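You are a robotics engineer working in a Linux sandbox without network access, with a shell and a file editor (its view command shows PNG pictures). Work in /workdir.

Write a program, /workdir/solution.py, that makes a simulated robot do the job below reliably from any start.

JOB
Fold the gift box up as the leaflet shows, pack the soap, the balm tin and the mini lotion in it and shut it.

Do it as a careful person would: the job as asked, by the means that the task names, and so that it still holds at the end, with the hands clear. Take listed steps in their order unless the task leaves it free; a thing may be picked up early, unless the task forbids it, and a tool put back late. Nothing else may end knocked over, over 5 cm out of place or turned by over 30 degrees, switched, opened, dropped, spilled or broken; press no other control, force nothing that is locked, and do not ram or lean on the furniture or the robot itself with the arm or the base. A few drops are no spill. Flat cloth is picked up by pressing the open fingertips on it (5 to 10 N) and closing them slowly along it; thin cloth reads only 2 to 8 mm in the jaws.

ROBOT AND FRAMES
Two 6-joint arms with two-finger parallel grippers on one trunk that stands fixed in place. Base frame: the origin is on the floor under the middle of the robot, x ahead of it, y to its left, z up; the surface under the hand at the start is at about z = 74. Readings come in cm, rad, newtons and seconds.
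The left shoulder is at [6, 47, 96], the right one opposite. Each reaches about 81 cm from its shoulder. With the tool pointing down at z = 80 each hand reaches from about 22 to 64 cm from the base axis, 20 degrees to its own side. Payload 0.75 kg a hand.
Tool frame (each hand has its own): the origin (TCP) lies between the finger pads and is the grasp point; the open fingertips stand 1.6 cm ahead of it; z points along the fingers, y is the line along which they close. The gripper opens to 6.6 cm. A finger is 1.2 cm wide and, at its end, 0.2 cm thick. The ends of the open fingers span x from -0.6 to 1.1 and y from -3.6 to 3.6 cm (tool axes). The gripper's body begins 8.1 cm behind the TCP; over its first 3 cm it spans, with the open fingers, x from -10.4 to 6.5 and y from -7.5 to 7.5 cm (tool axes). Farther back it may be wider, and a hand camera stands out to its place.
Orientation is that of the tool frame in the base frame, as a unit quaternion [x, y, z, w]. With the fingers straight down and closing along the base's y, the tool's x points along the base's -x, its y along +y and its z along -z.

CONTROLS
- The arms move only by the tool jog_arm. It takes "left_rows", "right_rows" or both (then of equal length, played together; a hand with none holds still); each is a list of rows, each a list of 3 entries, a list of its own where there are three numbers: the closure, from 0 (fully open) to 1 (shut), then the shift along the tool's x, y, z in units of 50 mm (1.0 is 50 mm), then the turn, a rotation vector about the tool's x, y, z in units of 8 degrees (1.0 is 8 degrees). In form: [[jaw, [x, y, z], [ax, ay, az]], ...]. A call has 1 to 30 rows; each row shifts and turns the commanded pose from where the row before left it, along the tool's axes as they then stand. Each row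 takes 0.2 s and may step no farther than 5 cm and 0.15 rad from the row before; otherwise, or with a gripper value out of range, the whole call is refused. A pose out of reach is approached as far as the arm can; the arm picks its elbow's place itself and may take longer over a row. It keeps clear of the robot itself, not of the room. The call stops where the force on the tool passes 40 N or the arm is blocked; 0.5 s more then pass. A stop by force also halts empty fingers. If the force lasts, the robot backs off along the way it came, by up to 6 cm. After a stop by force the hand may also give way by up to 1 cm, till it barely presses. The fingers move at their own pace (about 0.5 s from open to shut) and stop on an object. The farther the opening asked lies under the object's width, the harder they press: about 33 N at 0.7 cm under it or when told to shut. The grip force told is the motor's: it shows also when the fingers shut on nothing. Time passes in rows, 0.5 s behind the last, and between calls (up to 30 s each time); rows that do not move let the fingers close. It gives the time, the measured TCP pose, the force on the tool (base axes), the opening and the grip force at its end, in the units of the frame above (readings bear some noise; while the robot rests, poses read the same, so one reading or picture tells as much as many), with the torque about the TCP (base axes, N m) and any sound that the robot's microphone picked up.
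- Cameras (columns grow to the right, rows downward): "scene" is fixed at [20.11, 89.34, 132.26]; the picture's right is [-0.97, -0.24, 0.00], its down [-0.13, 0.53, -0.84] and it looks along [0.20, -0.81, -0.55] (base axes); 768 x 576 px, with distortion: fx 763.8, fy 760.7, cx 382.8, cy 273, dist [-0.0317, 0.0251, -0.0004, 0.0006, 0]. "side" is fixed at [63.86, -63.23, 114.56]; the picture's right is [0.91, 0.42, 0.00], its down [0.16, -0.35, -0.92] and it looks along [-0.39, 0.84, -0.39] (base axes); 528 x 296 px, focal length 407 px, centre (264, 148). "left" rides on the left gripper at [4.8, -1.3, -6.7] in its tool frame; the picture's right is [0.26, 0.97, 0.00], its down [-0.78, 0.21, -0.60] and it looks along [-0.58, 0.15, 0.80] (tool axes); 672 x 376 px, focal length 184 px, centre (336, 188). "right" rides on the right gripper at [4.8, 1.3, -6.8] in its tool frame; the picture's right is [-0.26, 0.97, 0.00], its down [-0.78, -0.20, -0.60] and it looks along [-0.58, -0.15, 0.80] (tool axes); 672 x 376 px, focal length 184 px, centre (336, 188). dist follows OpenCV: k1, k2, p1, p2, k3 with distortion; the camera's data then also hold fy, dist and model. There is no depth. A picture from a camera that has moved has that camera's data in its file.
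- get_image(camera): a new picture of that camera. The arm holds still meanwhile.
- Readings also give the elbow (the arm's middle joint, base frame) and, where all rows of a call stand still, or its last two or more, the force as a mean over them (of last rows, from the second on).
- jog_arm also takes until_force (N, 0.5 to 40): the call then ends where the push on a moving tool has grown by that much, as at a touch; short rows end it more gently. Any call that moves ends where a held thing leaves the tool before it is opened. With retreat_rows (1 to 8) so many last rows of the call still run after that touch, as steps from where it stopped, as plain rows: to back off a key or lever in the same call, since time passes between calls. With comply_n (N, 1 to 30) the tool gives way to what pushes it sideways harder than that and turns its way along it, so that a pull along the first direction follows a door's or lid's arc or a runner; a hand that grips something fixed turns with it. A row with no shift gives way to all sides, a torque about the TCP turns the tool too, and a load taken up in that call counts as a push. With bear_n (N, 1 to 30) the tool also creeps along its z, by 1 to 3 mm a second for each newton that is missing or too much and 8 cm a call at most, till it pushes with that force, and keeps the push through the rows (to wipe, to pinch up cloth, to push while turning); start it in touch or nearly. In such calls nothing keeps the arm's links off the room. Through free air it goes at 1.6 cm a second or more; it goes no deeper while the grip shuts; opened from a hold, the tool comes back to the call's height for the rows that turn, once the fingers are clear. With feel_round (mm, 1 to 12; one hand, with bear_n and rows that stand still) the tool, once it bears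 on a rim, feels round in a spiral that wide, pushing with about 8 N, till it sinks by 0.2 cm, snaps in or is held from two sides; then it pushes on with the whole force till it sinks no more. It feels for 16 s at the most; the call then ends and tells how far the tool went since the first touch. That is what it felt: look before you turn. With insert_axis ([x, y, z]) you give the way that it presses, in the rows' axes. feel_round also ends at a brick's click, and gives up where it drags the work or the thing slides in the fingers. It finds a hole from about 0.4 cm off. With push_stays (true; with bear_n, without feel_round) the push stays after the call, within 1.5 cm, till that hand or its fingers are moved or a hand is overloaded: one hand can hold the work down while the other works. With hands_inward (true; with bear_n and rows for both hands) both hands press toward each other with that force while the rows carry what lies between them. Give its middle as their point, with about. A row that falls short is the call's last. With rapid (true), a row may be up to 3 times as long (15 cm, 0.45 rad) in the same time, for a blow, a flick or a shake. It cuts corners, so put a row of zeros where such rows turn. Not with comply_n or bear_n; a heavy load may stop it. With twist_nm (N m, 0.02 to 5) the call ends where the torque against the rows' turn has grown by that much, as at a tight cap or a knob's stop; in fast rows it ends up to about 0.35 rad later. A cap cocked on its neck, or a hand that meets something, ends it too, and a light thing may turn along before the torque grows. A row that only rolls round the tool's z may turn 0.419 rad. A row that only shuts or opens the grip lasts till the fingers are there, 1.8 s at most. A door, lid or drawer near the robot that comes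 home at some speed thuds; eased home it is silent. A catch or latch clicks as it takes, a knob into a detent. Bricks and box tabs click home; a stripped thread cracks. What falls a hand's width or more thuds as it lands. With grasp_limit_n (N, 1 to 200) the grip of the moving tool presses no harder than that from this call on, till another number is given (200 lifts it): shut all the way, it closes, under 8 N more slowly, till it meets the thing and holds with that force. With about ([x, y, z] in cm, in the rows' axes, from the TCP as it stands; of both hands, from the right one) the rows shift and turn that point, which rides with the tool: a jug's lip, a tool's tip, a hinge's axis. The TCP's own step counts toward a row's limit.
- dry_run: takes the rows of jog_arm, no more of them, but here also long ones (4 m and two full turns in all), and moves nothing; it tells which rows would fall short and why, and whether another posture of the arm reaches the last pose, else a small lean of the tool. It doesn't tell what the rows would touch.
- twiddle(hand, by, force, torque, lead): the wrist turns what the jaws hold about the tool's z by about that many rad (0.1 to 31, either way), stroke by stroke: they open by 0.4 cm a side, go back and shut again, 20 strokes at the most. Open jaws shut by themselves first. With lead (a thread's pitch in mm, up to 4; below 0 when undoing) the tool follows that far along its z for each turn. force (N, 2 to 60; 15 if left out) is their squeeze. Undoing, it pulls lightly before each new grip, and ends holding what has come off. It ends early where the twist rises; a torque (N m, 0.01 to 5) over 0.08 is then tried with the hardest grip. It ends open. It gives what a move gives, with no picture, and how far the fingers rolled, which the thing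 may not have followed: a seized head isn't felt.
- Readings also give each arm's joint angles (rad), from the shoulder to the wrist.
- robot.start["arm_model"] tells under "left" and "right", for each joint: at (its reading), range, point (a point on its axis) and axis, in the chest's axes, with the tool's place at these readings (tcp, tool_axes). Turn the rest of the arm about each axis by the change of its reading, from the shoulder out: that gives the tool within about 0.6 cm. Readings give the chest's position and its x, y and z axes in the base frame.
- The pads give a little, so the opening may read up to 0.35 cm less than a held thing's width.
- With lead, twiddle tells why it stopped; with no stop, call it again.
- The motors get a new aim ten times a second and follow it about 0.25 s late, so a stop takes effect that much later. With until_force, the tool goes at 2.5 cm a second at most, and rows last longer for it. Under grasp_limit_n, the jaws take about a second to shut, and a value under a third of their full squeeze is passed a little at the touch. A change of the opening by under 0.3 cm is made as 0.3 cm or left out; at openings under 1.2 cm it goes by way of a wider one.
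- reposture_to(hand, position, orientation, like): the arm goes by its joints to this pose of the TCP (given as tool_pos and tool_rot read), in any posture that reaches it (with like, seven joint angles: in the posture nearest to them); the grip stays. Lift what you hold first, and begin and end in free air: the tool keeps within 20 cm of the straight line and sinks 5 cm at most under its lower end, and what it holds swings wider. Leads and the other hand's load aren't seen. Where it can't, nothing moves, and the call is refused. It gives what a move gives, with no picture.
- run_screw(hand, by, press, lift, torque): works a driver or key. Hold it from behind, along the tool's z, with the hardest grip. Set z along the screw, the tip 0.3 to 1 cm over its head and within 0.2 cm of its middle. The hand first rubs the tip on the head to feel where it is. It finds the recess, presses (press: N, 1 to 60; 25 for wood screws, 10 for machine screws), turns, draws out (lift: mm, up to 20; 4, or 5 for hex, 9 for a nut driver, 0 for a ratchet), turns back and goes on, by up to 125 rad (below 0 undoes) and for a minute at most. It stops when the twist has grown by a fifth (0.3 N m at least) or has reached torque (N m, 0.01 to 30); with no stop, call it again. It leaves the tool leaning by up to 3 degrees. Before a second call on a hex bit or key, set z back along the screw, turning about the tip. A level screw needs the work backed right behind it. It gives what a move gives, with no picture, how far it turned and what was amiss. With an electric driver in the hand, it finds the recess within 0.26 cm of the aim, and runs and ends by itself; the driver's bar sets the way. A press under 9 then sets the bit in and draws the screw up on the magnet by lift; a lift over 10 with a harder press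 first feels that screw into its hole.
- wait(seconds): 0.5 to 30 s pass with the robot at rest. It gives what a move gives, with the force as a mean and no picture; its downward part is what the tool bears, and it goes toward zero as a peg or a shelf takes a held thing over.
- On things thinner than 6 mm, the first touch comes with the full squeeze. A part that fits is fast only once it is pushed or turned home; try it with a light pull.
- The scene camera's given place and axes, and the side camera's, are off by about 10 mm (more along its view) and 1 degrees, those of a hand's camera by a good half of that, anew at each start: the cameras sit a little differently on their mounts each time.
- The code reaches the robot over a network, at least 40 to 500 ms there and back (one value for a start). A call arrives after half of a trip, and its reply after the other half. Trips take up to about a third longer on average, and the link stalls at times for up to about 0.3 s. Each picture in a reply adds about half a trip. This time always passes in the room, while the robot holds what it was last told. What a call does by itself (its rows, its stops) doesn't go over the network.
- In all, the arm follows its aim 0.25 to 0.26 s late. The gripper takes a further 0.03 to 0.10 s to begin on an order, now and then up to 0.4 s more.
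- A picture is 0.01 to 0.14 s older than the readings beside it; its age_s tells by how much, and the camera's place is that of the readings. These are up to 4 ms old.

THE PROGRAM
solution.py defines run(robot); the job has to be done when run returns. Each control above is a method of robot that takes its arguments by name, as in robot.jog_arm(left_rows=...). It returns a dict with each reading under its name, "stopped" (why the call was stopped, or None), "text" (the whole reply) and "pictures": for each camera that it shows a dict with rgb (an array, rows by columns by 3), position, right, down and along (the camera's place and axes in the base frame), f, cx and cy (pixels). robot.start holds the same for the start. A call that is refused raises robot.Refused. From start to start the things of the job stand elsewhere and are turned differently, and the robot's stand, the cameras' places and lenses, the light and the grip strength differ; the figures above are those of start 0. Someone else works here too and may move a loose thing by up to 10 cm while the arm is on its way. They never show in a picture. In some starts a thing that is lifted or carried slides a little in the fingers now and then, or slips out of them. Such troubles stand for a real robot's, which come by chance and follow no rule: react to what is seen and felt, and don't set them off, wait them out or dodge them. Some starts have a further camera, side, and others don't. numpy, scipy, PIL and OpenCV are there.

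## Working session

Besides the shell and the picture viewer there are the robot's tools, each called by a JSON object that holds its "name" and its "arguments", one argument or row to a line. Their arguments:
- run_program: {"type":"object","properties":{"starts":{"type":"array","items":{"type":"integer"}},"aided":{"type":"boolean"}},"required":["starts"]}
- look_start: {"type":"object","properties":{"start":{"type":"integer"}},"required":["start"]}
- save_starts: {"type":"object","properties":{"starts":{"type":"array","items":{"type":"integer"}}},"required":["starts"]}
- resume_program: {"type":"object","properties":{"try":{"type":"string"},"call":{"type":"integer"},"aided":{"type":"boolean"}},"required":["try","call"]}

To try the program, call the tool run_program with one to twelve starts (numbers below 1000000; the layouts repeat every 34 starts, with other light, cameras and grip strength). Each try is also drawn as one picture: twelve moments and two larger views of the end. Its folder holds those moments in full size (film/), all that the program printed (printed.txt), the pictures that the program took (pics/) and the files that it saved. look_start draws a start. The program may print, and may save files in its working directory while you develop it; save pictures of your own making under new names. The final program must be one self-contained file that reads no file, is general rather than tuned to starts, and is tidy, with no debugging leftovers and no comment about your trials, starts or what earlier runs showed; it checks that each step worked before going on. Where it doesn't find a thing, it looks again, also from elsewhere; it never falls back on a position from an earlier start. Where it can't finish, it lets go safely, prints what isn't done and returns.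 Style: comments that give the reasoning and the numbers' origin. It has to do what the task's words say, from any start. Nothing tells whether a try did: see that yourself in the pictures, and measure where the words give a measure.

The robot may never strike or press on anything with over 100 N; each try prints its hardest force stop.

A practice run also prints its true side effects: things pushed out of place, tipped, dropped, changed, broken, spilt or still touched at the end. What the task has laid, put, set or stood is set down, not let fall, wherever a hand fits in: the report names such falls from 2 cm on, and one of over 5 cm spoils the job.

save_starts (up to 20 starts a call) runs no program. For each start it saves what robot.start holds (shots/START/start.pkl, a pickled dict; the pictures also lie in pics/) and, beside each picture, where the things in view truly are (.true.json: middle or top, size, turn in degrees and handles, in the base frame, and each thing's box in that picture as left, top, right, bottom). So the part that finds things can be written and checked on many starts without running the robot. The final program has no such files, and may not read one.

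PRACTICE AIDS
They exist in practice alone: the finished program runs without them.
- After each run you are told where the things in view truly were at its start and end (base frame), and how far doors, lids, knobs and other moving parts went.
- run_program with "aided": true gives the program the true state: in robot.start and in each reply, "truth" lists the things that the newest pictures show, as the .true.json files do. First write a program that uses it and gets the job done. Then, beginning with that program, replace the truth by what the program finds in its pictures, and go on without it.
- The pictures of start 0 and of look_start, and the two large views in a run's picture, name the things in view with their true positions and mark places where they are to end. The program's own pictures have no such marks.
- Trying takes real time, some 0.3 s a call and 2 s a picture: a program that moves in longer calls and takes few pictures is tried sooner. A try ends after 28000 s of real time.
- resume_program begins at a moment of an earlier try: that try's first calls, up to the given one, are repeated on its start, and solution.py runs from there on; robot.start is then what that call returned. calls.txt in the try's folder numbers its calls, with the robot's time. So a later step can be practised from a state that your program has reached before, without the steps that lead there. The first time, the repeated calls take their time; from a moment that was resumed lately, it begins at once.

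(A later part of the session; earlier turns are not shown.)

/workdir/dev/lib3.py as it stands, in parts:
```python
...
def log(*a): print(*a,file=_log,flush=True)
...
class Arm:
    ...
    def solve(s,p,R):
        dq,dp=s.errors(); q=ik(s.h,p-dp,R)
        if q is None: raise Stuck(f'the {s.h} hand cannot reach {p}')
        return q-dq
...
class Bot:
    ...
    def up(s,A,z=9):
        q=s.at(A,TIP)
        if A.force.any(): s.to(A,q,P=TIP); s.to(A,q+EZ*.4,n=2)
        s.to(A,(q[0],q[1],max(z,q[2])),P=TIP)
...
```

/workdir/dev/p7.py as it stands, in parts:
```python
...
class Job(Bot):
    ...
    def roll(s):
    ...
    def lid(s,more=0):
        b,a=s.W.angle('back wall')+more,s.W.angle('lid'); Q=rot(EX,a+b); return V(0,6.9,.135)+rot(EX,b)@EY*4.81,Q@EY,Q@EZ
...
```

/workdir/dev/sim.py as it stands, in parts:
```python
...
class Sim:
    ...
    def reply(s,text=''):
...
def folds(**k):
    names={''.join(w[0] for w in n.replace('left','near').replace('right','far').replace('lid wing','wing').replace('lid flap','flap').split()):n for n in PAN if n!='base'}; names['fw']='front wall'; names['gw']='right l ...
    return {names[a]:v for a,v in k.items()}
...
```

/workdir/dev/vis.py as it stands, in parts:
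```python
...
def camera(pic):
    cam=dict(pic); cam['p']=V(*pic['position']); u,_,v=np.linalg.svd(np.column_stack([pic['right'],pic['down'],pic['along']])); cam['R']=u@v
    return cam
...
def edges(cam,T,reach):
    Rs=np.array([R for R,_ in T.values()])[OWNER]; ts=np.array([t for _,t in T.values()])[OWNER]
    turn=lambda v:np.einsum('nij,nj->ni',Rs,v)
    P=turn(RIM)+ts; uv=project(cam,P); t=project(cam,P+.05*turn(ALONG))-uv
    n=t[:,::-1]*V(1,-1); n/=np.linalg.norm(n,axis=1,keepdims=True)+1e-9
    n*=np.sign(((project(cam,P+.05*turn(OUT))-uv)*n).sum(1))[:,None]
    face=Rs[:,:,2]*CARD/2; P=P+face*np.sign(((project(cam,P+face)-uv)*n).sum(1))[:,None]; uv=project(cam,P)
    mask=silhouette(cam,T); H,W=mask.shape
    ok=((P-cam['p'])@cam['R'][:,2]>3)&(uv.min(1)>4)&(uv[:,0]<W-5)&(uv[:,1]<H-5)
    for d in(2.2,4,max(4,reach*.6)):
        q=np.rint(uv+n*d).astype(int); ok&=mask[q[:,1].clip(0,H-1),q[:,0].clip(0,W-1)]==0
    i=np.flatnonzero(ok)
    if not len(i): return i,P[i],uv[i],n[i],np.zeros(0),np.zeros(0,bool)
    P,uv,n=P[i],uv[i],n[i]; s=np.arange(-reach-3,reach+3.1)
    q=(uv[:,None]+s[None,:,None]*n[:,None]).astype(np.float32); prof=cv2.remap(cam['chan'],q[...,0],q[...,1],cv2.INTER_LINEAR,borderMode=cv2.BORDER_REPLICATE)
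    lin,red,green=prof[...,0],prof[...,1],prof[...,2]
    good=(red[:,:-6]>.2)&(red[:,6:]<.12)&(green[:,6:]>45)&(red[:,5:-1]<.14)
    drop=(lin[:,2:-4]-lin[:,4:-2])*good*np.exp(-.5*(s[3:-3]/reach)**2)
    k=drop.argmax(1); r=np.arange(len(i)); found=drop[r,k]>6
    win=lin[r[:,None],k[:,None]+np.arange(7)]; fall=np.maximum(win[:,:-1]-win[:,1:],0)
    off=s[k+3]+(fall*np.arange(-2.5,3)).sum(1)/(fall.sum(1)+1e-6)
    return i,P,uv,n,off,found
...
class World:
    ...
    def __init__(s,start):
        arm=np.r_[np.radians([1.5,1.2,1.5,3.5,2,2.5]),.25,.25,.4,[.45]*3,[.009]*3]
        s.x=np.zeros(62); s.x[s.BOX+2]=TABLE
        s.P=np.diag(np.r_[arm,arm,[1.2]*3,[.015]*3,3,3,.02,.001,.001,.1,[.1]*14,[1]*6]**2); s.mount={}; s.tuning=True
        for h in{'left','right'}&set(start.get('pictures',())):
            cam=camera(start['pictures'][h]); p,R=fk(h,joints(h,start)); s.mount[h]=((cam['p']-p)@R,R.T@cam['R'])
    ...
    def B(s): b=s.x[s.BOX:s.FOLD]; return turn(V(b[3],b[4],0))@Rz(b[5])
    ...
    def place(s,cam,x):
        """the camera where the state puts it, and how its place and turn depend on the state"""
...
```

View /workdir/pics/s.png

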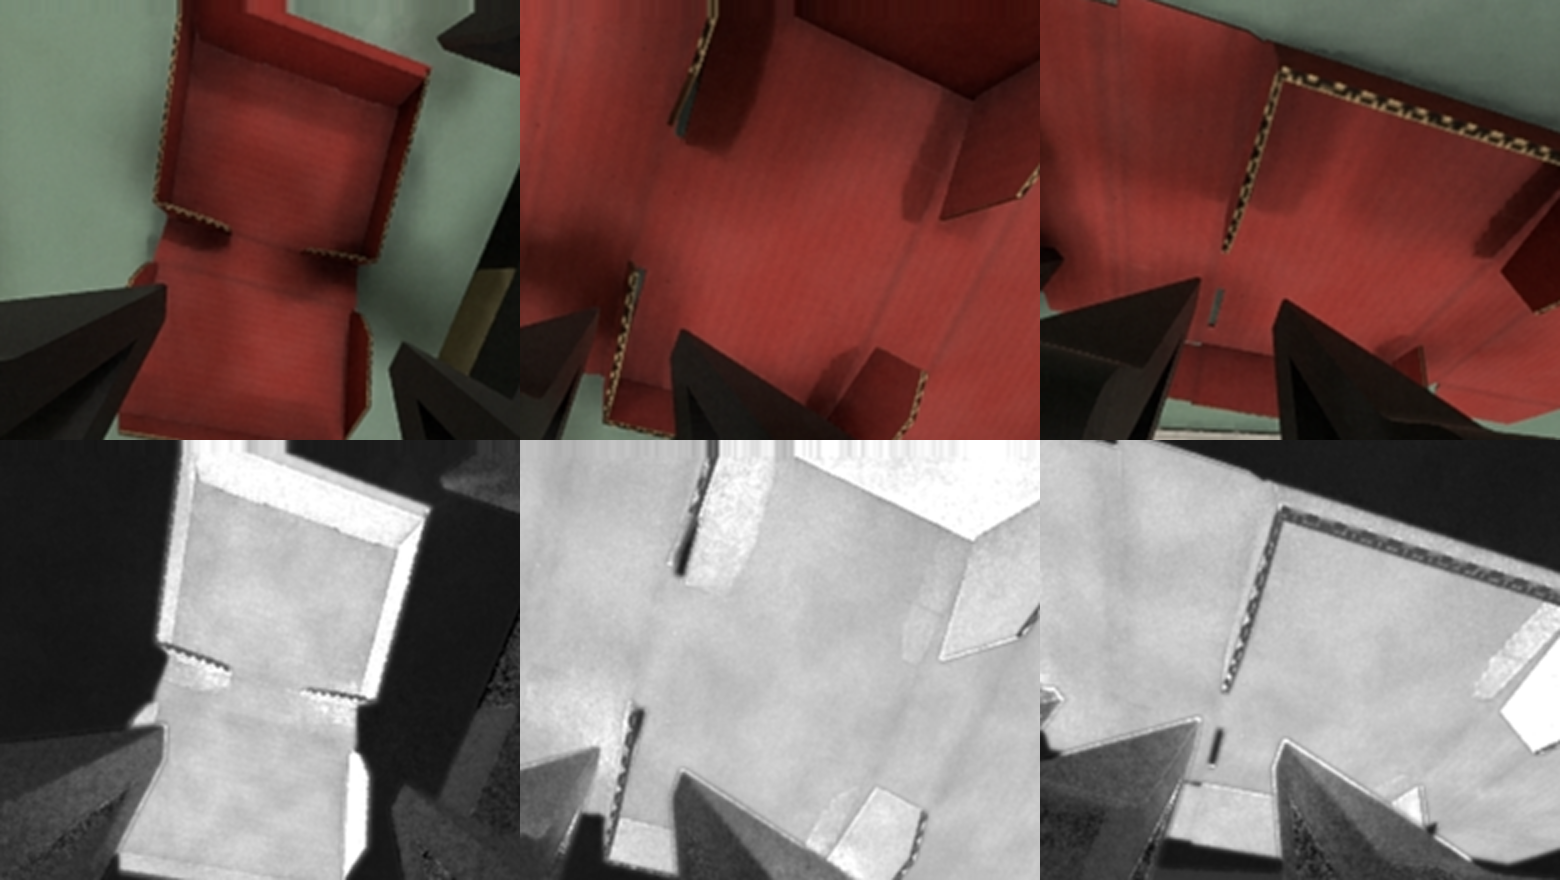

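```bash
mkdir -p /workdir/src; cd /workdir/src; cat > 1_base.py <<'E'
"""Fold the gift box as its leaflet shows, pack the soap, the tin and the lotion, and shut the lid.

Units are cm, N and degrees; joint angles are in rad. Most moves are given in the box frame: origin on the table
under the middle of the box's floor, X along the front wall away from the robot, Y toward the lid, Z up.

Three facts shape the work:
- The hands are read some degrees off, so both arms are first calibrated against the blank's known outline.
- A crease gives elastically for about 12 degrees and then keeps only 0.55 to 0.6 of the angle it was held at,
  so whatever is to stand square is bent to about 145 degrees and held there for a while.
- The card is light and slides, so one hand holds it while the other folds.
"""
import math

import cv2
import numpy as np
from scipy.spatial.transform import Rotation

TABLE = 74.0            # height of the table, from the task
BOARD = TABLE + 0.8     # top of the board that the goods lie on
EX, EY, EZ = np.eye(3)


class Stuck(Exception):
    """A step can't be done."""


# ---------------------------------------------------------------------------------------------- geometry

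def V(*numbers):
    return np.array(numbers, float)


def norm(v):
    return float(np.linalg.norm(v))


def unit(v):
    return np.asarray(v, float) / norm(v)


def cosd(angle):
    return math.cos(math.radians(angle))


def sind(angle):
    return math.sin(math.radians(angle))


def turn(rotvec):
    return cv2.Rodrigues(np.asarray(rotvec, float))[0]


def rot(axis, angle):
    return turn(unit(axis) * math.radians(angle))


def rz(angle):
    return rot(EZ, angle)


def frame(z, x):
    """The tool orientation whose fingers point along z and whose x lies nearest to the given one."""
    z = unit(z)
    x = unit(x - z * (x @ z))
    return np.column_stack([x, np.cross(z, x), z])


def lean(toward_x, toward_y, x=-EY):
    """Fingers down, the wrist leaning by these angles. By default the jaws close along X."""
    return frame(-V(math.tan(math.radians(toward_x)), math.tan(math.radians(toward_y)), 1), x)


DOWN = frame(-EZ, -EX)      # fingers straight down, jaws along Y
TIP = V(0.25, 0, 1.6)       # middle of the fingertips' edge in the tool frame, from the task


def lowest_tip(R, side=None, opening=0.0):
    """The lower corner of a leaning fingertip, which is 1.2 wide: of the finger on the given side, if open."""
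    y = 0 if side is None else np.sign(R[:, 1] @ side) * opening / 2
    return V(TIP[0] + 0.6 * np.clip(-5 * R[2, 0], -1, 1), y, TIP[2])


# -------------------------------------------------------------------------------------------- kinematics
# Lengths and axes are those of robot.start["arm_model"]; of the seven joints that are read, the third is fixed.

SHOULDER = {'left': V(6, 47, 96), 'right': V(6, -47, 96)}
JOINT_SIGNS = {'left': V(-1, 1, 1, -1, 1, -1), 'right': np.ones(6)}
UPPER_ARM, ELBOW_SKEW = math.hypot(30, 6), math.atan2(6, 30)
FOREARM, HAND = 30.0, 19.98
FLANGE = V([0, 0, 1], [0, 1, 0], [-1, 0, 0])


def joints(hand, reply):
    return V(*reply[hand + '_joint angles'])[[0, 1, 3, 4, 5, 6]] * JOINT_SIGNS[hand]


def forward(hand, q):
    """The TCP's place and orientation, and its Jacobian (shift over turn)."""
    shoulder = turn(EZ * q[0])
    elbow = SHOULDER[hand] + shoulder @ V(math.sin(q[1] + ELBOW_SKEW), 0, math.cos(q[1] + ELBOW_SKEW)) * UPPER_ARM
    fore = shoulder @ turn(EY * (q[1] + q[2] - math.pi / 2))
    wrist = elbow + FOREARM * fore[:, 0]
    rolled = fore @ turn(EX * q[3])
    bent = rolled @ turn(EY * q[4])
    R = bent @ turn(EX * q[5]) @ FLANGE
    p = wrist + HAND * R[:, 2]
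    axes = V(EZ, shoulder[:, 1], shoulder[:, 1], fore[:, 0], rolled[:, 1], bent[:, 0])
    points = V(SHOULDER[hand], SHOULDER[hand], elbow, wrist, wrist, wrist)
    return p, R, np.c_[np.cross(axes, p - points), axes].T


def inverse(hand, p, R):
    """The joints for a TCP pose, elbow up and wrist bent down; None if it is out of reach."""
    wrist = p - HAND * R[:, 2] - SHOULDER[hand]
    d = norm(wrist)
    if d > UPPER_ARM + FOREARM - 1e-3:
        return None
    q0 = math.atan2(wrist[1], wrist[0])
    q1 = math.acos(wrist[2] / d) - math.acos((UPPER_ARM**2 + d * d - FOREARM**2) / (2 * UPPER_ARM * d)) - ELBOW_SKEW
    q2 = math.pi - math.acos((UPPER_ARM**2 + FOREARM**2 - d * d) / (2 * UPPER_ARM * FOREARM)) + ELBOW_SKEW
    M = (turn(EZ * q0) @ turn(EY * (q1 + q2 - math.pi / 2))).T @ R @ FLANGE.T
    return V(q0, q1, q2, math.atan2(M[1, 0], -M[2, 0]), math.acos(np.clip(M[0, 0], -1, 1)),
             math.atan2(M[0, 1], M[0, 2]))


# ---------------------------------------------------------------------------------------------- the card
# Measured on the flat blank, in the box frame. The ears hang on the side walls, the wings and the flap on the lid.

CARD = 0.27                         # thickness
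HALF_X, HALF_Y = 8.65, 6.9          # the floor's creases
SIDE, EAR_Y = 4.76, 6.57            # height of a side wall; where its ears hinge
BACK, LID, WING_X = 4.81, 12.79, 8.17   # height of the back wall; depth and half width of the lid
SIDES = {'far': 1, 'near': -1}      # the sign of X


def cut_blank():
    """Per panel: its parent, a point of its crease, the axis that it folds up about, and its outline."""
    def both(points):
        return points + [(-x, y) for x, y in points[::-1]]

    panels = {
        'floor': (None, None, None, both([(HALF_X, -HALF_Y), (HALF_X, HALF_Y)])),
        'front_wall': ('floor', -EY * HALF_Y, -EX, both([(8.6, -6.9), (8.6, -11.72)])),
        'wall_top': ('front_wall', -EY * 11.72, -EX, both([(8.4, -11.72), (8.4, -12.4)])),
        'inner_wall': ('wall_top', -EY * 12.4, -EX, both([(8.35, -12.4), (8.05, -16.9)])),
        'back_wall': ('floor', EY * HALF_Y, EX, both([(8.5, 6.9), (8.5, 11.71)])),
        'lid': ('back_wall', EY * 11.71, EX, both([(WING_X, 11.71), (WING_X, 24.5)])),
        'flap': ('lid', EY * 24.5, EX, both([(7.66, 24.5), (6.46, 28.34)]))}
    for end, s in SIDES.items():
        for name, parent, point, axis, outline in (
                ('side', 'floor', EX * s * HALF_X, -EY * s,
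                 [(8.65, -6.57), (13.41, -6.57), (13.41, 6.57), (8.65, 6.57)]),
                ('front_ear', end + '_side', -EY * EAR_Y, -EX,
                 [(8.88, -6.57), (13.2, -6.57), (13.2, -10.7), (12.25, -12.45), (8.88, -12.45)]),
                ('back_ear', end + '_side', EY * EAR_Y, EX,
                 [(8.88, 6.57), (13.2, 6.57), (13.2, 10.2), (12.2, 12.05), (8.88, 12.05)]),
                ('wing', 'lid', EX * s * WING_X, -EY * s,
                 [(8.17, 12.36), (9.3, 12.7), (10.2, 13.55), (11.17, 14.88), (12.1, 16.7), (12.1, 22.27),
                  (8.17, 23.65)])):
            panels[f'{end}_{name}'] = (parent, point, axis, [(s * x, y) for x, y in outline])
    return {name: (*hinge, np.c_[outline, np.zeros(len(outline))]) for name, (*hinge, outline) in panels.items()}


PANELS = cut_blank()
CREASES = list(PANELS)[1:]


def hangs_on(panel, crease):
    return panel is not None and (panel == crease or hangs_on(PANELS[panel][0], crease))


def edges_of(outline):
    """Start, end and outward normal of each edge of a convex outline."""
    for a, b in zip(outline, np.roll(outline, -1, 0)):
        out = np.cross(unit(b - a), EZ)
        yield a, b, out * np.sign(out @ (a - outline.mean(0)))


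FENCES = [V(*[(*out, out @ a) for a, _, out in edges_of(outline)]) for *_, outline in PANELS.values()]


def within(k, points):
    """Which of these points of the flat blank lie on panel k."""
    return (points @ FENCES[k][:, :3].T < FENCES[k][:, 3]).all(1)


def sample_rims():
    """A point every 0.45 cm round each panel: its panel, its place, the edge's direction and outward normal."""
    rows = [(k, *(a + (b - a) * u), *unit(b - a), *out)
            for k, (*_, outline) in enumerate(PANELS.values()) for a, b, out in edges_of(outline)
            for n in [int(norm(b - a) / 0.45)] for u in (np.arange(n) + 0.5) / n]
    rows = V(*rows)
    return rows[:, 0].astype(int), rows[:, 1:4], rows[:, 4:7], rows[:, 7:]


OWNER, RIM, ALONG, OUTWARD = sample_rims()
IS_CUT = ~np.any([within(k, RIM + 0.03 * OUTWARD) for k in range(len(PANELS))], 0)     # else it is a crease
MOVES_WITH = np.array([[hangs_on(panel, crease) for crease in CREASES] for panel in PANELS])[OWNER]


def fold_up(origin, B, angles):
    """Per panel the rotation and shift that take the flat blank's middle plane into the base frame."""
    poses = {'floor': (B, origin + B[:, 2] * CARD / 2)}
    for name, angle in zip(CREASES, angles):
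        parent, point, axis, _ = PANELS[name]
        R, t = poses[parent]
        Q = rot(axis, angle)
        poses[name] = (R @ Q, t + R @ (point - Q @ point))
    return poses


def slabs(poses):
    """The corners of both faces of each panel."""
    return [np.r_[PANELS[name][3] - EZ * CARD / 2, PANELS[name][3] + EZ * CARD / 2] @ R.T + t
            for name, (R, t) in poses.items()]


E
cat > 2_vision.py <<'E'
# -------------------------------------------------------------------------------------------- seeing the card

def camera(picture):
    """A picture with its camera's place p, its axes R, and the colour measures that tell card from the rest."""
    u, _, v = np.linalg.svd(np.column_stack([picture['right'], picture['down'], picture['along']]))
    r, g, b = np.moveaxis(picture['rgb'].astype(np.float32), -1, 0)
    # The card's redness is 0.3 or more in any light; table, board and cut edges stay under 0.15.
    return dict(picture, p=V(*picture['position']), R=u @ v, tone=np.dstack([r - g, (r - g) / (r + g + b + 12), g]))


def project(cam, points):
    d = (points - cam['p']) @ cam['R']
    z = np.maximum(d[..., 2], 0.3)
    x, y = d[..., 0] / z, d[..., 1] / z
    if 'dist' in cam:
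        k1, k2, p1, p2, k3 = cam['dist']
        r = np.minimum(x * x + y * y, 1)
        g = 1 + k1 * r + k2 * r**2 + k3 * r**3
        x, y = x * g + 2 * p1 * x * y + p2 * (r + 2 * x * x), y * g + p1 * (r + 2 * y * y) + 2 * p2 * x * y
    return np.stack([cam['cx'] + cam['f'] * x, cam['cy'] + cam.get('fy', cam['f']) * y], -1)


def top_view(cam, image, centre, span, step):
    """The image as seen from straight above on the level plane through centre, and each cell's place."""
    ticks = np.arange(-int(span / step), int(span / step) + 1) * step
    x, y = np.meshgrid(ticks, ticks)
    cells = centre + np.dstack([x, y, 0 * x])
    return cv2.remap(image, project(cam, cells).astype(np.float32), None, cv2.INTER_LINEAR), cells


def is_red(tone):
    return tone[..., 1] > 0.2


def is_backdrop(tone):
    """Neither card nor the robot, which is dark and may hide card."""
    return (tone[..., 1] < 0.12) & (tone[..., 2] > 45)


def is_table(tone):
    return (tone[..., 1] < -0.015) & (tone[..., 2] > 45)


def fill(mask, corners):
    cv2.fillConvexPoly(mask, cv2.convexHull((corners.clip(-8e3, 8e3) * 4).astype(np.int32)), 1, shift=2)


def silhouette(cam, poses):
    mask = np.zeros(cam['rgb'].shape[:2], np.uint8)
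    for corners in slabs(poses):
        if ((corners - cam['p']) @ cam['R'][:, 2]).min() < 1:       # keep what lies before the lens
            corners = np.linspace(corners, np.roll(corners, -1, 0), 12).reshape(-1, 3)
            corners = corners[(corners - cam['p']) @ cam['R'][:, 2] > 1]
        if len(corners) > 2:
            fill(mask, project(cam, corners))
    return mask


def unhidden(cam, poses, points):
    """Which points have no card before them; the last 0.4 cm are their own panel."""
    clear = np.ones(len(points), bool)
    for k, (R, t) in enumerate(poses.values()):
        eye = (cam['p'] - t) @ R
        rays = (points - cam['p']) @ R
        share = -eye[2] / (rays[:, 2] + 1e-9)
        before = (share > 0) & ((1 - share) * np.linalg.norm(rays, axis=1) > 0.4)
        clear &= ~(before & within(k, eye + rays * share[:, None]))
    return clear


def expected_edges(cam, poses, clearance):
    """The rim points that should show: as the border of the red, or as a brown cut edge with red on both sides.

    Gives their indices, places, pixels, the outward normals in the picture, and which are of the second kind.
    """
    Rs, shifts = (V(*part)[OWNER] for part in zip(*poses.values()))
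    rim, along, outward = (np.einsum('nij,nj->ni', Rs, v) for v in (RIM, ALONG, OUTWARD))
    points = rim + shifts
    uv = project(cam, points)
    normal = (project(cam, points + 0.05 * along) - uv)[:, ::-1] * (1, -1)
    normal /= np.linalg.norm(normal, axis=1, keepdims=True) + 1e-9

    def across(shift):
        return ((project(cam, points + shift) - uv) * normal).sum(1)

    normal *= np.sign(across(0.05 * outward))[:, None]
    face, to_eye = Rs[:, :, 2] * CARD / 2, cam['p'] - points
    half_width = across(face)
    mask = silhouette(cam, poses)
    size = np.array(mask.shape[::-1])

    def covered(pixels):
        at = np.rint(uv + normal * (np.abs(half_width) + abs(pixels))[:, None] * np.sign(pixels)).astype(int)
        return mask[tuple(at.clip(0, size - 1).T[::-1])] > 0

    in_view = (-to_eye @ cam['R'][:, 2] > 3) & (uv > 5).all(1) & (uv < size - 6).all(1)
    border = in_view & ~(covered(2.2) | covered(4) | covered(max(4, clearance)))
    line = (in_view & IS_CUT & ((outward * to_eye).sum(1) > 0) & (np.abs(half_width) > 0.45)
            & covered(3) & covered(-3) & unhidden(cam, poses, points))
    # At a cut edge the red ends with the face that is in sight, at a crease with the outer one.
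    side = np.where(IS_CUT, np.sign((face * to_eye).sum(1)), np.sign(half_width)) * border
    i = np.flatnonzero(border | line)
    points = (points + face * side[:, None])[i]
    return i, points, project(cam, points), normal[i], line[i]


def find_edges(cam, uv, normal, line, reach):
    """Search the picture along each normal: how many pixels off the edge truly lies, and whether it was found."""
    steps = np.arange(-reach - 3, reach + 4.0)
    at = (uv[:, None] + steps[None, :, None] * normal[:, None]).astype(np.float32)
    tone = cv2.remap(cam['tone'], at, None, cv2.INTER_LINEAR, borderMode=cv2.BORDER_REPLICATE)
    excess, red = tone[..., 0], tone[..., 1]
    step = (excess[:, 2:-4] - excess[:, 4:-2]) / 6 * (
        is_red(tone[:, :-6]) & is_backdrop(tone[:, 6:]) & (red[:, 5:-1] < 0.14))
    dip = (np.minimum(red[:, :-6], red[:, 6:]) - red[:, 3:-3]) / 0.07 * (is_red(tone[:, :-6]) & is_red(tone[:, 6:]))
    strength = np.where(line[:, None], dip, step) * np.exp(-0.5 * (steps[3:-3] / reach) ** 2)
    best, row = strength.argmax(1), np.arange(len(uv))[:, None]
    window = best[:, None] + np.arange(7)
    excess, red = excess[row, window], red[row, window]
    fall = np.maximum(excess[:, :-1] - excess[:, 1:], 0)
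    depth = np.maximum(red[:, [0, 6]].min(1, keepdims=True) - red, 0)
    fine = np.where(line, depth @ np.arange(-3, 4) / (depth.sum(1) + 1e-6),
                    fall @ np.arange(-2.5, 3) / (fall.sum(1) + 1e-6))
    return steps[best + 3] + fine, strength.max(1) > 1


class World:
    """A Kalman estimate of all that the pictures tell, as one vector x with covariance P.

    Per arm: 6 joint offsets, a shift, and 6 errors of the camera's mount. Then the scene camera's 6 errors, the
    box (place, tilt, heading), the angles of the 14 creases, and 6 errors of the present picture alone.
    """
    AT = {'left': 0, 'right': 15, 'scene': 30}
    BOX, FOLD, OWN = 36, 42, 56
    NEAR, WIDE = (14, 9, 6, 4, 3, 2), (50, 36, 24, 16, 10, 6, 4, 3, 2)      # pixels searched, round by round

    def __init__(self, start):
        # Spreads as the task gives them: a hand is 2 to 6 degrees off, the scene camera 1 cm and 1 degree, a
        # hand's camera half of that.
        arm = np.r_[np.radians([1.5, 1.2, 1.5, 3.5, 2, 2.5]), 0.25, 0.25, 0.4, [0.45] * 3, [0.009] * 3]
        spread = np.r_[arm, arm, [1.2] * 3, [0.015] * 3, 3, 3, 0.02, 0.001, 0.001, 0.1, [0.1] * 14, [1] * 6]
        self.x, self.P = np.zeros(len(spread)), np.diag(spread**2)
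        self.x[self.BOX:self.BOX + 3] = 42, 15, TABLE       # any place will do until find_box has run
        self.calibrating = True
        self.mount = {}
        for hand in SHOULDER:
            cam = camera(start['pictures'][hand])
            p, R, _ = forward(hand, joints(hand, start))
            self.mount[hand] = (cam['p'] - p) @ R, R.T @ cam['R']

    def box(self, x=None):
        """The box frame's origin and axes."""
        b = (self.x if x is None else x)[self.BOX:self.FOLD]
        return b[:3].copy(), turn((b[3], b[4], 0)) @ turn(EZ * b[5])

    @property
    def yaw(self):
        return math.degrees(self.x[self.BOX + 5])

    def poses(self, x):
        return fold_up(*self.box(x), x[self.FOLD:self.OWN])

    def angle(self, crease):
        return self.x[self.FOLD + CREASES.index(crease)]

    def expect(self, i, value, spread):
        if value is not None:
            self.x[i] = value
        self.P[i, :] = self.P[:, i] = 0
        self.P[i, i] = spread**2

    def folded(self, crease, angle, spread):
        self.expect(self.FOLD + CREASES.index(crease), angle, spread)

    def moved(self, cm, degrees, origin=(None, None), yaw=None):
        self.expect(self.BOX, origin[0], cm)
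        self.expect(self.BOX + 1, origin[1], cm)
        self.expect(self.BOX + 5, None if yaw is None else math.radians(yaw), math.radians(degrees))

    def tilted(self, height, tilt, held):
        """A box in a pinch may stand 2 degrees and 3 mm off what is meant; a free one lies flat."""
        self.expect(self.BOX + 2, height, 0.25 if held else 0.02)
        for k, part in enumerate(rz(self.yaw)[:2, 0]):
            self.expect(self.BOX + 3 + k, math.radians(tilt) * part, 0.03 if held else 0.001)

    def corrected(self, cam, x):
        """The camera where x puts it, and how its place and turn depend on x."""
        name = cam['name']
        i = self.AT[name]
        A = np.zeros((6, len(x)))
        A[:, self.OWN:] = np.eye(6)
        if name == 'scene':
            p, R = cam['told'][0] + x[i:i + 3], turn(x[i + 3:i + 6]) @ cam['told'][1]
            A[:, i:i + 6] = np.eye(6)
        else:
            tcp, tool, J = forward(name, cam['told'] + x[i:i + 6])
            offset, axes = self.mount[name]
            lever = tool @ (offset + x[i + 9:i + 12])
            p, R = tcp + x[i + 6:i + 9] + lever, tool @ turn(x[i + 12:i + 15]) @ axes
            J[:3] += np.cross(J[3:].T, lever).T
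            A[:, i:i + 6], A[:3, i + 6:i + 9], A[:3, i + 9:i + 12], A[3:, i + 12:i + 15] = J, np.eye(3), tool, tool
        return dict(cam, p=p + x[self.OWN:self.OWN + 3], R=turn(x[self.OWN + 3:]) @ R), A

    def view(self, name, reply):
        cam = camera(reply['pictures'][name])
        told = cam['p'], cam['R']
        if name != 'scene':         # a hand camera's place stands for the joint readings of that moment
            offset, axes = self.mount[name]
            tool = cam['R'] @ axes.T
            told = inverse(name, cam['p'] - tool @ offset, tool)
        self.x[self.OWN:] = 0
        return self.corrected(dict(cam, name=name, told=told), self.x)[0]

    def fit(self, cam, reaches=NEAR):
        """Pull the model's edges onto the picture's. Nothing is changed unless they then agree."""
        own = V(0.07, 0.07, 0.07, 0.002, 0.002, 0.002) * (0.3 if cam['name'] == 'scene' else 1)
        for k in range(6):
            self.expect(self.OWN + k, 0, own[k])
        free = np.arange(0 if self.calibrating else self.BOX, len(self.x))
        prior, x = np.linalg.inv(self.P[np.ix_(free, free)]), self.x.copy()
        for reach in reaches:
            cam, A = self.corrected(cam, x)
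            poses = self.poses(x)
            i, points, uv, normal, line = expected_edges(cam, poses, 0.6 * reach)
            if len(i) < 20:
                return False
            off, found = find_edges(cam, uv, normal, line, reach)
            found &= ~line | (reach < 10)       # thin lines are too alike for a wide search
            if found.sum() < 20:
                return False
            i, points, uv, normal, off = (a[found] for a in (i, points, uv, normal, off))
            slope = np.stack([((project(cam, points + 0.01 * e) - uv) * normal).sum(1) / 0.01 for e in np.eye(3)], 1)
            J = -np.c_[slope, np.cross(points - cam['p'], slope)] @ A
            J[:, self.BOX:self.FOLD] = np.c_[slope, np.cross(points - self.box(x)[0], slope)]
            for k, crease in enumerate(CREASES):
                (R, t), (_, point, axis, _) = poses[crease], PANELS[crease]
                J[:, self.FOLD + k] = MOVES_WITH[i, k] * np.radians(np.cross(points - t - R @ point, slope) @ R @ axis)
            J, step, noise = J[:, free], np.zeros(len(free)), max(0.5, reach / 4)
            for _ in range(5):                  # least squares, with outliers weighted down
                weight = 1 / (1 + ((off - J @ step) / (1.5 * noise)) ** 2) / (2 * noise) ** 2
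                H = J.T @ (J * weight[:, None]) + prior
                step = np.linalg.solve(H, J.T @ (weight * off) - prior @ (x - self.x)[free])
            x[free] += step
        agree = np.abs(off - J @ step) < 1
        inside = cv2.erode(silhouette(cam, poses), np.ones((5, 5))) > 0
        if agree.sum() < 40 or agree.mean() < 0.7 or is_table(cam['tone'])[inside].mean() > 0.04:
            return False
        self.x = x
        self.P[np.ix_(free, free)] = np.linalg.inv(H)
        return True

    def misfit(self, cam, x):
        """How much of the picture is red where the model has no red, or the other way round."""
        poses = self.poses(x)
        drawn = silhouette(cam, poses)
        _, _, uv, _, line = expected_edges(cam, poses, 4)
        for u, v in np.rint(uv[line]).astype(int):
            drawn[v - 1:v + 1, u - 1:u + 2] = 0
        tone = cam['tone']
        error = (np.clip((tone[..., 1] - 0.12) / 0.18, 0, 1) - drawn) * (is_red(tone) | (tone[..., 2] > 45))
        return float((cv2.GaussianBlur(error, (0, 0), 1.5) ** 2).sum())

    def sweep(self, cams, crease, angles):
        """Set a crease whose angle is unknown to the one that explains the pictures best."""
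        k, x = self.FOLD + CREASES.index(crease), self.x.copy()
        costs = [sum(self.misfit(cam, x) for cam in cams) + 0.05 * abs(x[k] - self.x[k]) for x[k] in angles]
        self.x[k] = angles[int(np.argmin(costs))]

    def find_box(self, cam, span, swing):
        """Slide and turn the card's outline over the red on the table, this far from where it is thought to be."""
        step, middle = 0.5, V(*self.box()[0][:2], TABLE + CARD)
        tone, cells = top_view(cam, cam['tone'], middle, span + 30, step)
        votes = is_red(tone).astype(np.float32) - is_backdrop(tone)
        x, best = self.x.copy(), (0.4, None, None)      # 0.4: the least share of the outline that has to show
        for yaw in self.yaw + np.arange(-swing, swing, 3):
            x[self.BOX + 5] = math.radians(yaw)
            shape = np.zeros((161, 161), np.uint8)
            for corners in slabs(self.poses(x)):
                rays = corners - cam['p']
                shadow = cam['p'] + rays * (middle[2] - cam['p'][2]) / rays[:, 2:]
                fill(shape, (shadow - middle)[:, :2] / step + 80)
            kernel = (2.0 * shape - cv2.dilate(shape, np.ones((7, 7)))) / shape.sum()
            score = cv2.filter2D(votes, -1, kernel, borderType=cv2.BORDER_CONSTANT)
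            score[np.abs(cells - middle).max(-1) > span] = 0
            if score.max() > best[0]:
                best = score.max(), cells.reshape(-1, 3)[score.argmax()], yaw
        if best[1] is None:
            return False
        self.moved(3, 6, *best[1:])
        return self.fit(cam, self.WIDE[1:])


# ------------------------------------------------------------------------------------------- seeing the goods
# Per thing: length, width and height, and a drawing of its top as layers (from, to, width, colour) along its
# length. A layer without width is a disc.

GOODS = {
    'lotion': ((10.1, 3.8, 2.2), [(-4.95, 3, 3.6, (195, 120, 62)), (3, 5, 3.4, (214, 202, 177)),
                                  (-3.85, 2.3, 2.7, (216, 206, 182)), (-0.8, 0, 1.4, (217, 168, 120))]),
    'tin': ((4.9, 4.9, 2.0), [(0, 2.35, 0, (150, 152, 135)), (0, 1.87, 0, (58, 86, 65))]),
    'soap': ((7.5, 4.8, 2.2), [(-3.65, 3.65, 4.6, (178, 142, 150)), (-2.75, 2.75, 3.35, (207, 199, 175))])}
SYMMETRY = {'lotion': 360, 'tin': 1, 'soap': 180}       # degrees after which the top looks the same


def tints(rgb):
    """Brightness and two hues as logarithms, so that light and colour cast only add a constant."""
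    r, g, b = np.moveaxis(np.log(rgb.astype(np.float32) + 12), -1, 0)
    return np.dstack([(r + g + b) / 3, 2 * (r - g), 2 * (b - g)])


def drawing(name, yaw, step):
    """The top's tints, slightly blurred as a camera shows them, and weights that cover the top alone."""
    size, layers = GOODS[name]
    n = int(0.56 * size[0] / step)
    x, y = np.meshgrid(*[np.arange(-3 * n - 1, 3 * n + 2) * step / 3] * 2)
    u, v = x * cosd(yaw) + y * sind(yaw), y * cosd(yaw) - x * sind(yaw)
    rgba = np.zeros((*x.shape, 4), np.float32)
    for a, b, width, colour in layers:
        rgba[(u > a) & (u < b) & (abs(v) < width / 2) if width else np.hypot(u, v) < b] = (*colour, 1)
    rgba = cv2.resize(rgba, (2 * n + 1, 2 * n + 1), interpolation=cv2.INTER_AREA)
    soft, top = cv2.GaussianBlur(rgba, (0, 0), 0.14 / step), (rgba[..., 3] > 0.6).astype(np.float32)
    return tints(soft[..., :3] / np.maximum(soft[..., 3:], 0.01)), top / top.sum()


def match(cam, name, centre, span, step, yaws):
    """The best correlation of the drawing with the picture, less a toll for the wrong hue: score, place, yaw."""
    blur = 0.08 * cam['f'] / norm(centre - cam['p'])        # the drawings leave out print finer than 2 mm
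    rgb, cells = top_view(cam, cv2.GaussianBlur(cam['rgb'], (0, 0), blur), centre, span + 6, step)
    seen, best = tints(rgb), (-9, centre, 0)
    for yaw in yaws:
        drawn, weights = drawing(name, yaw, step)
        mean = (drawn * weights[..., None]).sum((0, 1))
        drawn -= mean
        level = cv2.filter2D(seen, -1, weights)
        contrast = np.maximum((cv2.filter2D(seen**2, -1, weights) - level**2).sum(2), 0)
        own = (drawn**2 * weights[..., None]).sum()
        shared = sum(cv2.filter2D(seen[..., k], -1, drawn[..., k] * weights) for k in range(3))
        score = shared / np.sqrt(own * (contrast + 0.05 * own)) - 0.4 * ((level - mean)[..., 1:] ** 2).sum(2)
        score[np.abs(cells - centre).max(-1) > span] = -9
        if score.max() > best[0]:
            best = score.max(), cells.reshape(-1, 3)[score.argmax()], yaw
    return best


def find_good(cam, name, around, span):
    """The middle of a thing's top and its heading, if it lies within span of a point under it; else None."""
    centre = around + EZ * GOODS[name][0][2]
    _, top, yaw = match(cam, name, centre, span, 0.3, range(0, SYMMETRY[name], 10))
    score, top, yaw = match(cam, name, top, 0.6, 0.1, yaw + np.arange(-7.5, 8, 1.5))
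    return (top, yaw) if score > 0.55 else None     # a top in full view scores about 0.8, anything else under 0.5


E
```

```text
(no output)
```

```bash
cd /workdir; ls; ls src dev; wc -l src/* dev/*.py
```

```text
dev
pics
runs
shots
solution.py
src
start0
dev:
L
a4.py
a5.py
a6.py
a7.py
a8.py
cal1.py
cal2.py
camfit.py
e1.py
e10.py
e11.py
e12.py
e13.py
e14.py
e15.py
e16.py
e17.py
e18.py
e19.py
e2.py
e20.py
e21.py
e22.py
e23.py
e24.py
e25.py
e26.py
e27.py
e28.py
e3.py
e4.py
e5.py
e6.py
e7.py
e8.py
e9.py
geom.py
geom2.py
goods.py
grid.py
kin.py
leaf.py
lg
lib0.py
lib1.py
lib2.py
lib3.py
maps.py
mini.py
mk.sh
mk2.sh
mock.py
opt.py
p2.py
p3.py
p4.py
p5.py
p6.py
p7.py
prim.py
sim.py
t
vis.py

src:
1_base.py
2_vision.py
   217 src/1_base.py
   352 src/2_vision.py
    16 dev/a4.py
    21 dev/a5.py
    14 dev/a6.py
    19 dev/a7.py
    14 dev/a8.py
    15 dev/cal1.py
    22 dev/cal2.py
    34 dev/camfit.py
    18 dev/e1.py
     9 dev/e10.py
     4 dev/e11.py
    17 dev/e12.py
     8 dev/e13.py
    12 dev/e14.py
     9 dev/e15.py
     8 dev/e16.py
    20 dev/e17.py
    10 dev/e18.py
     8 dev/e19.py
    18 dev/e2.py
     4 dev/e20.py
     4 dev/e21.py
    15 dev/e22.py
     7 dev/e23.py
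     7 dev/e24.py
     5 dev/e25.py
     7 dev/e26.py
     4 dev/e27.py
     9 dev/e28.py
    15 dev/e3.py
    18 dev/e4.py
    28 dev/e5.py
    20 dev/e6.py
    19 dev/e7.py
    25 dev/e8.py
     8 dev/e9.py
    40 dev/geom.py
    31 dev/geom2.py
    29 dev/goods.py
    15 dev/grid.py
    27 dev/kin.py
    26 dev/leaf.py
    62 dev/lib0.py
    82 dev/lib1.py
   123 dev/lib2.py
   153 dev/lib3.py
    20 dev/maps.py
    53 dev/mini.py
    68 dev/mock.py
    27 dev/opt.py
    87 dev/p2.py
    87 dev/p3.py
    54 dev/p4.py
    69 dev/p5.py
    97 dev/p6.py
   153 dev/p7.py
    60 dev/prim.py
   139 dev/sim.py
   167 dev/vis.py
  2729 total
run32: rest 85 seen after 143 max; run33: dwell does NOT raise set (checking why)
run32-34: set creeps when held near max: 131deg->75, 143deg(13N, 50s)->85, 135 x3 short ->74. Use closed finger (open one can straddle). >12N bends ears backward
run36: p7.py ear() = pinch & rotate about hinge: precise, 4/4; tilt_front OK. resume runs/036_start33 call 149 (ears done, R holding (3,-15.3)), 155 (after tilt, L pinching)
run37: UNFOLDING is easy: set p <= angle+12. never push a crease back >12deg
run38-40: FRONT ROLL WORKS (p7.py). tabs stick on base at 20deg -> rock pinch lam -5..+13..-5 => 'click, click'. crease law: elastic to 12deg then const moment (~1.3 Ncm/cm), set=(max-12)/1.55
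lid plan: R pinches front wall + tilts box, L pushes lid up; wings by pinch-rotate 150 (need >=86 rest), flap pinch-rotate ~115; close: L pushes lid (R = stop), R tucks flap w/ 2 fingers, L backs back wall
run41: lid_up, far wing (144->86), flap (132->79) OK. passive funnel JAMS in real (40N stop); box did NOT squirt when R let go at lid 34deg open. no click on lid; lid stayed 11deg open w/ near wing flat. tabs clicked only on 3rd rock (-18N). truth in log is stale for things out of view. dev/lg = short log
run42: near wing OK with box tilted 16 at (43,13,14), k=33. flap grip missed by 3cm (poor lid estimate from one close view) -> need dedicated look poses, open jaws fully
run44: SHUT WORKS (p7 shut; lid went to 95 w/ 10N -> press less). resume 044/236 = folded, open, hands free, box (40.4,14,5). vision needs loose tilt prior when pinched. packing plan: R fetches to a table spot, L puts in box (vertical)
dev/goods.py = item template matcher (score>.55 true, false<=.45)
```

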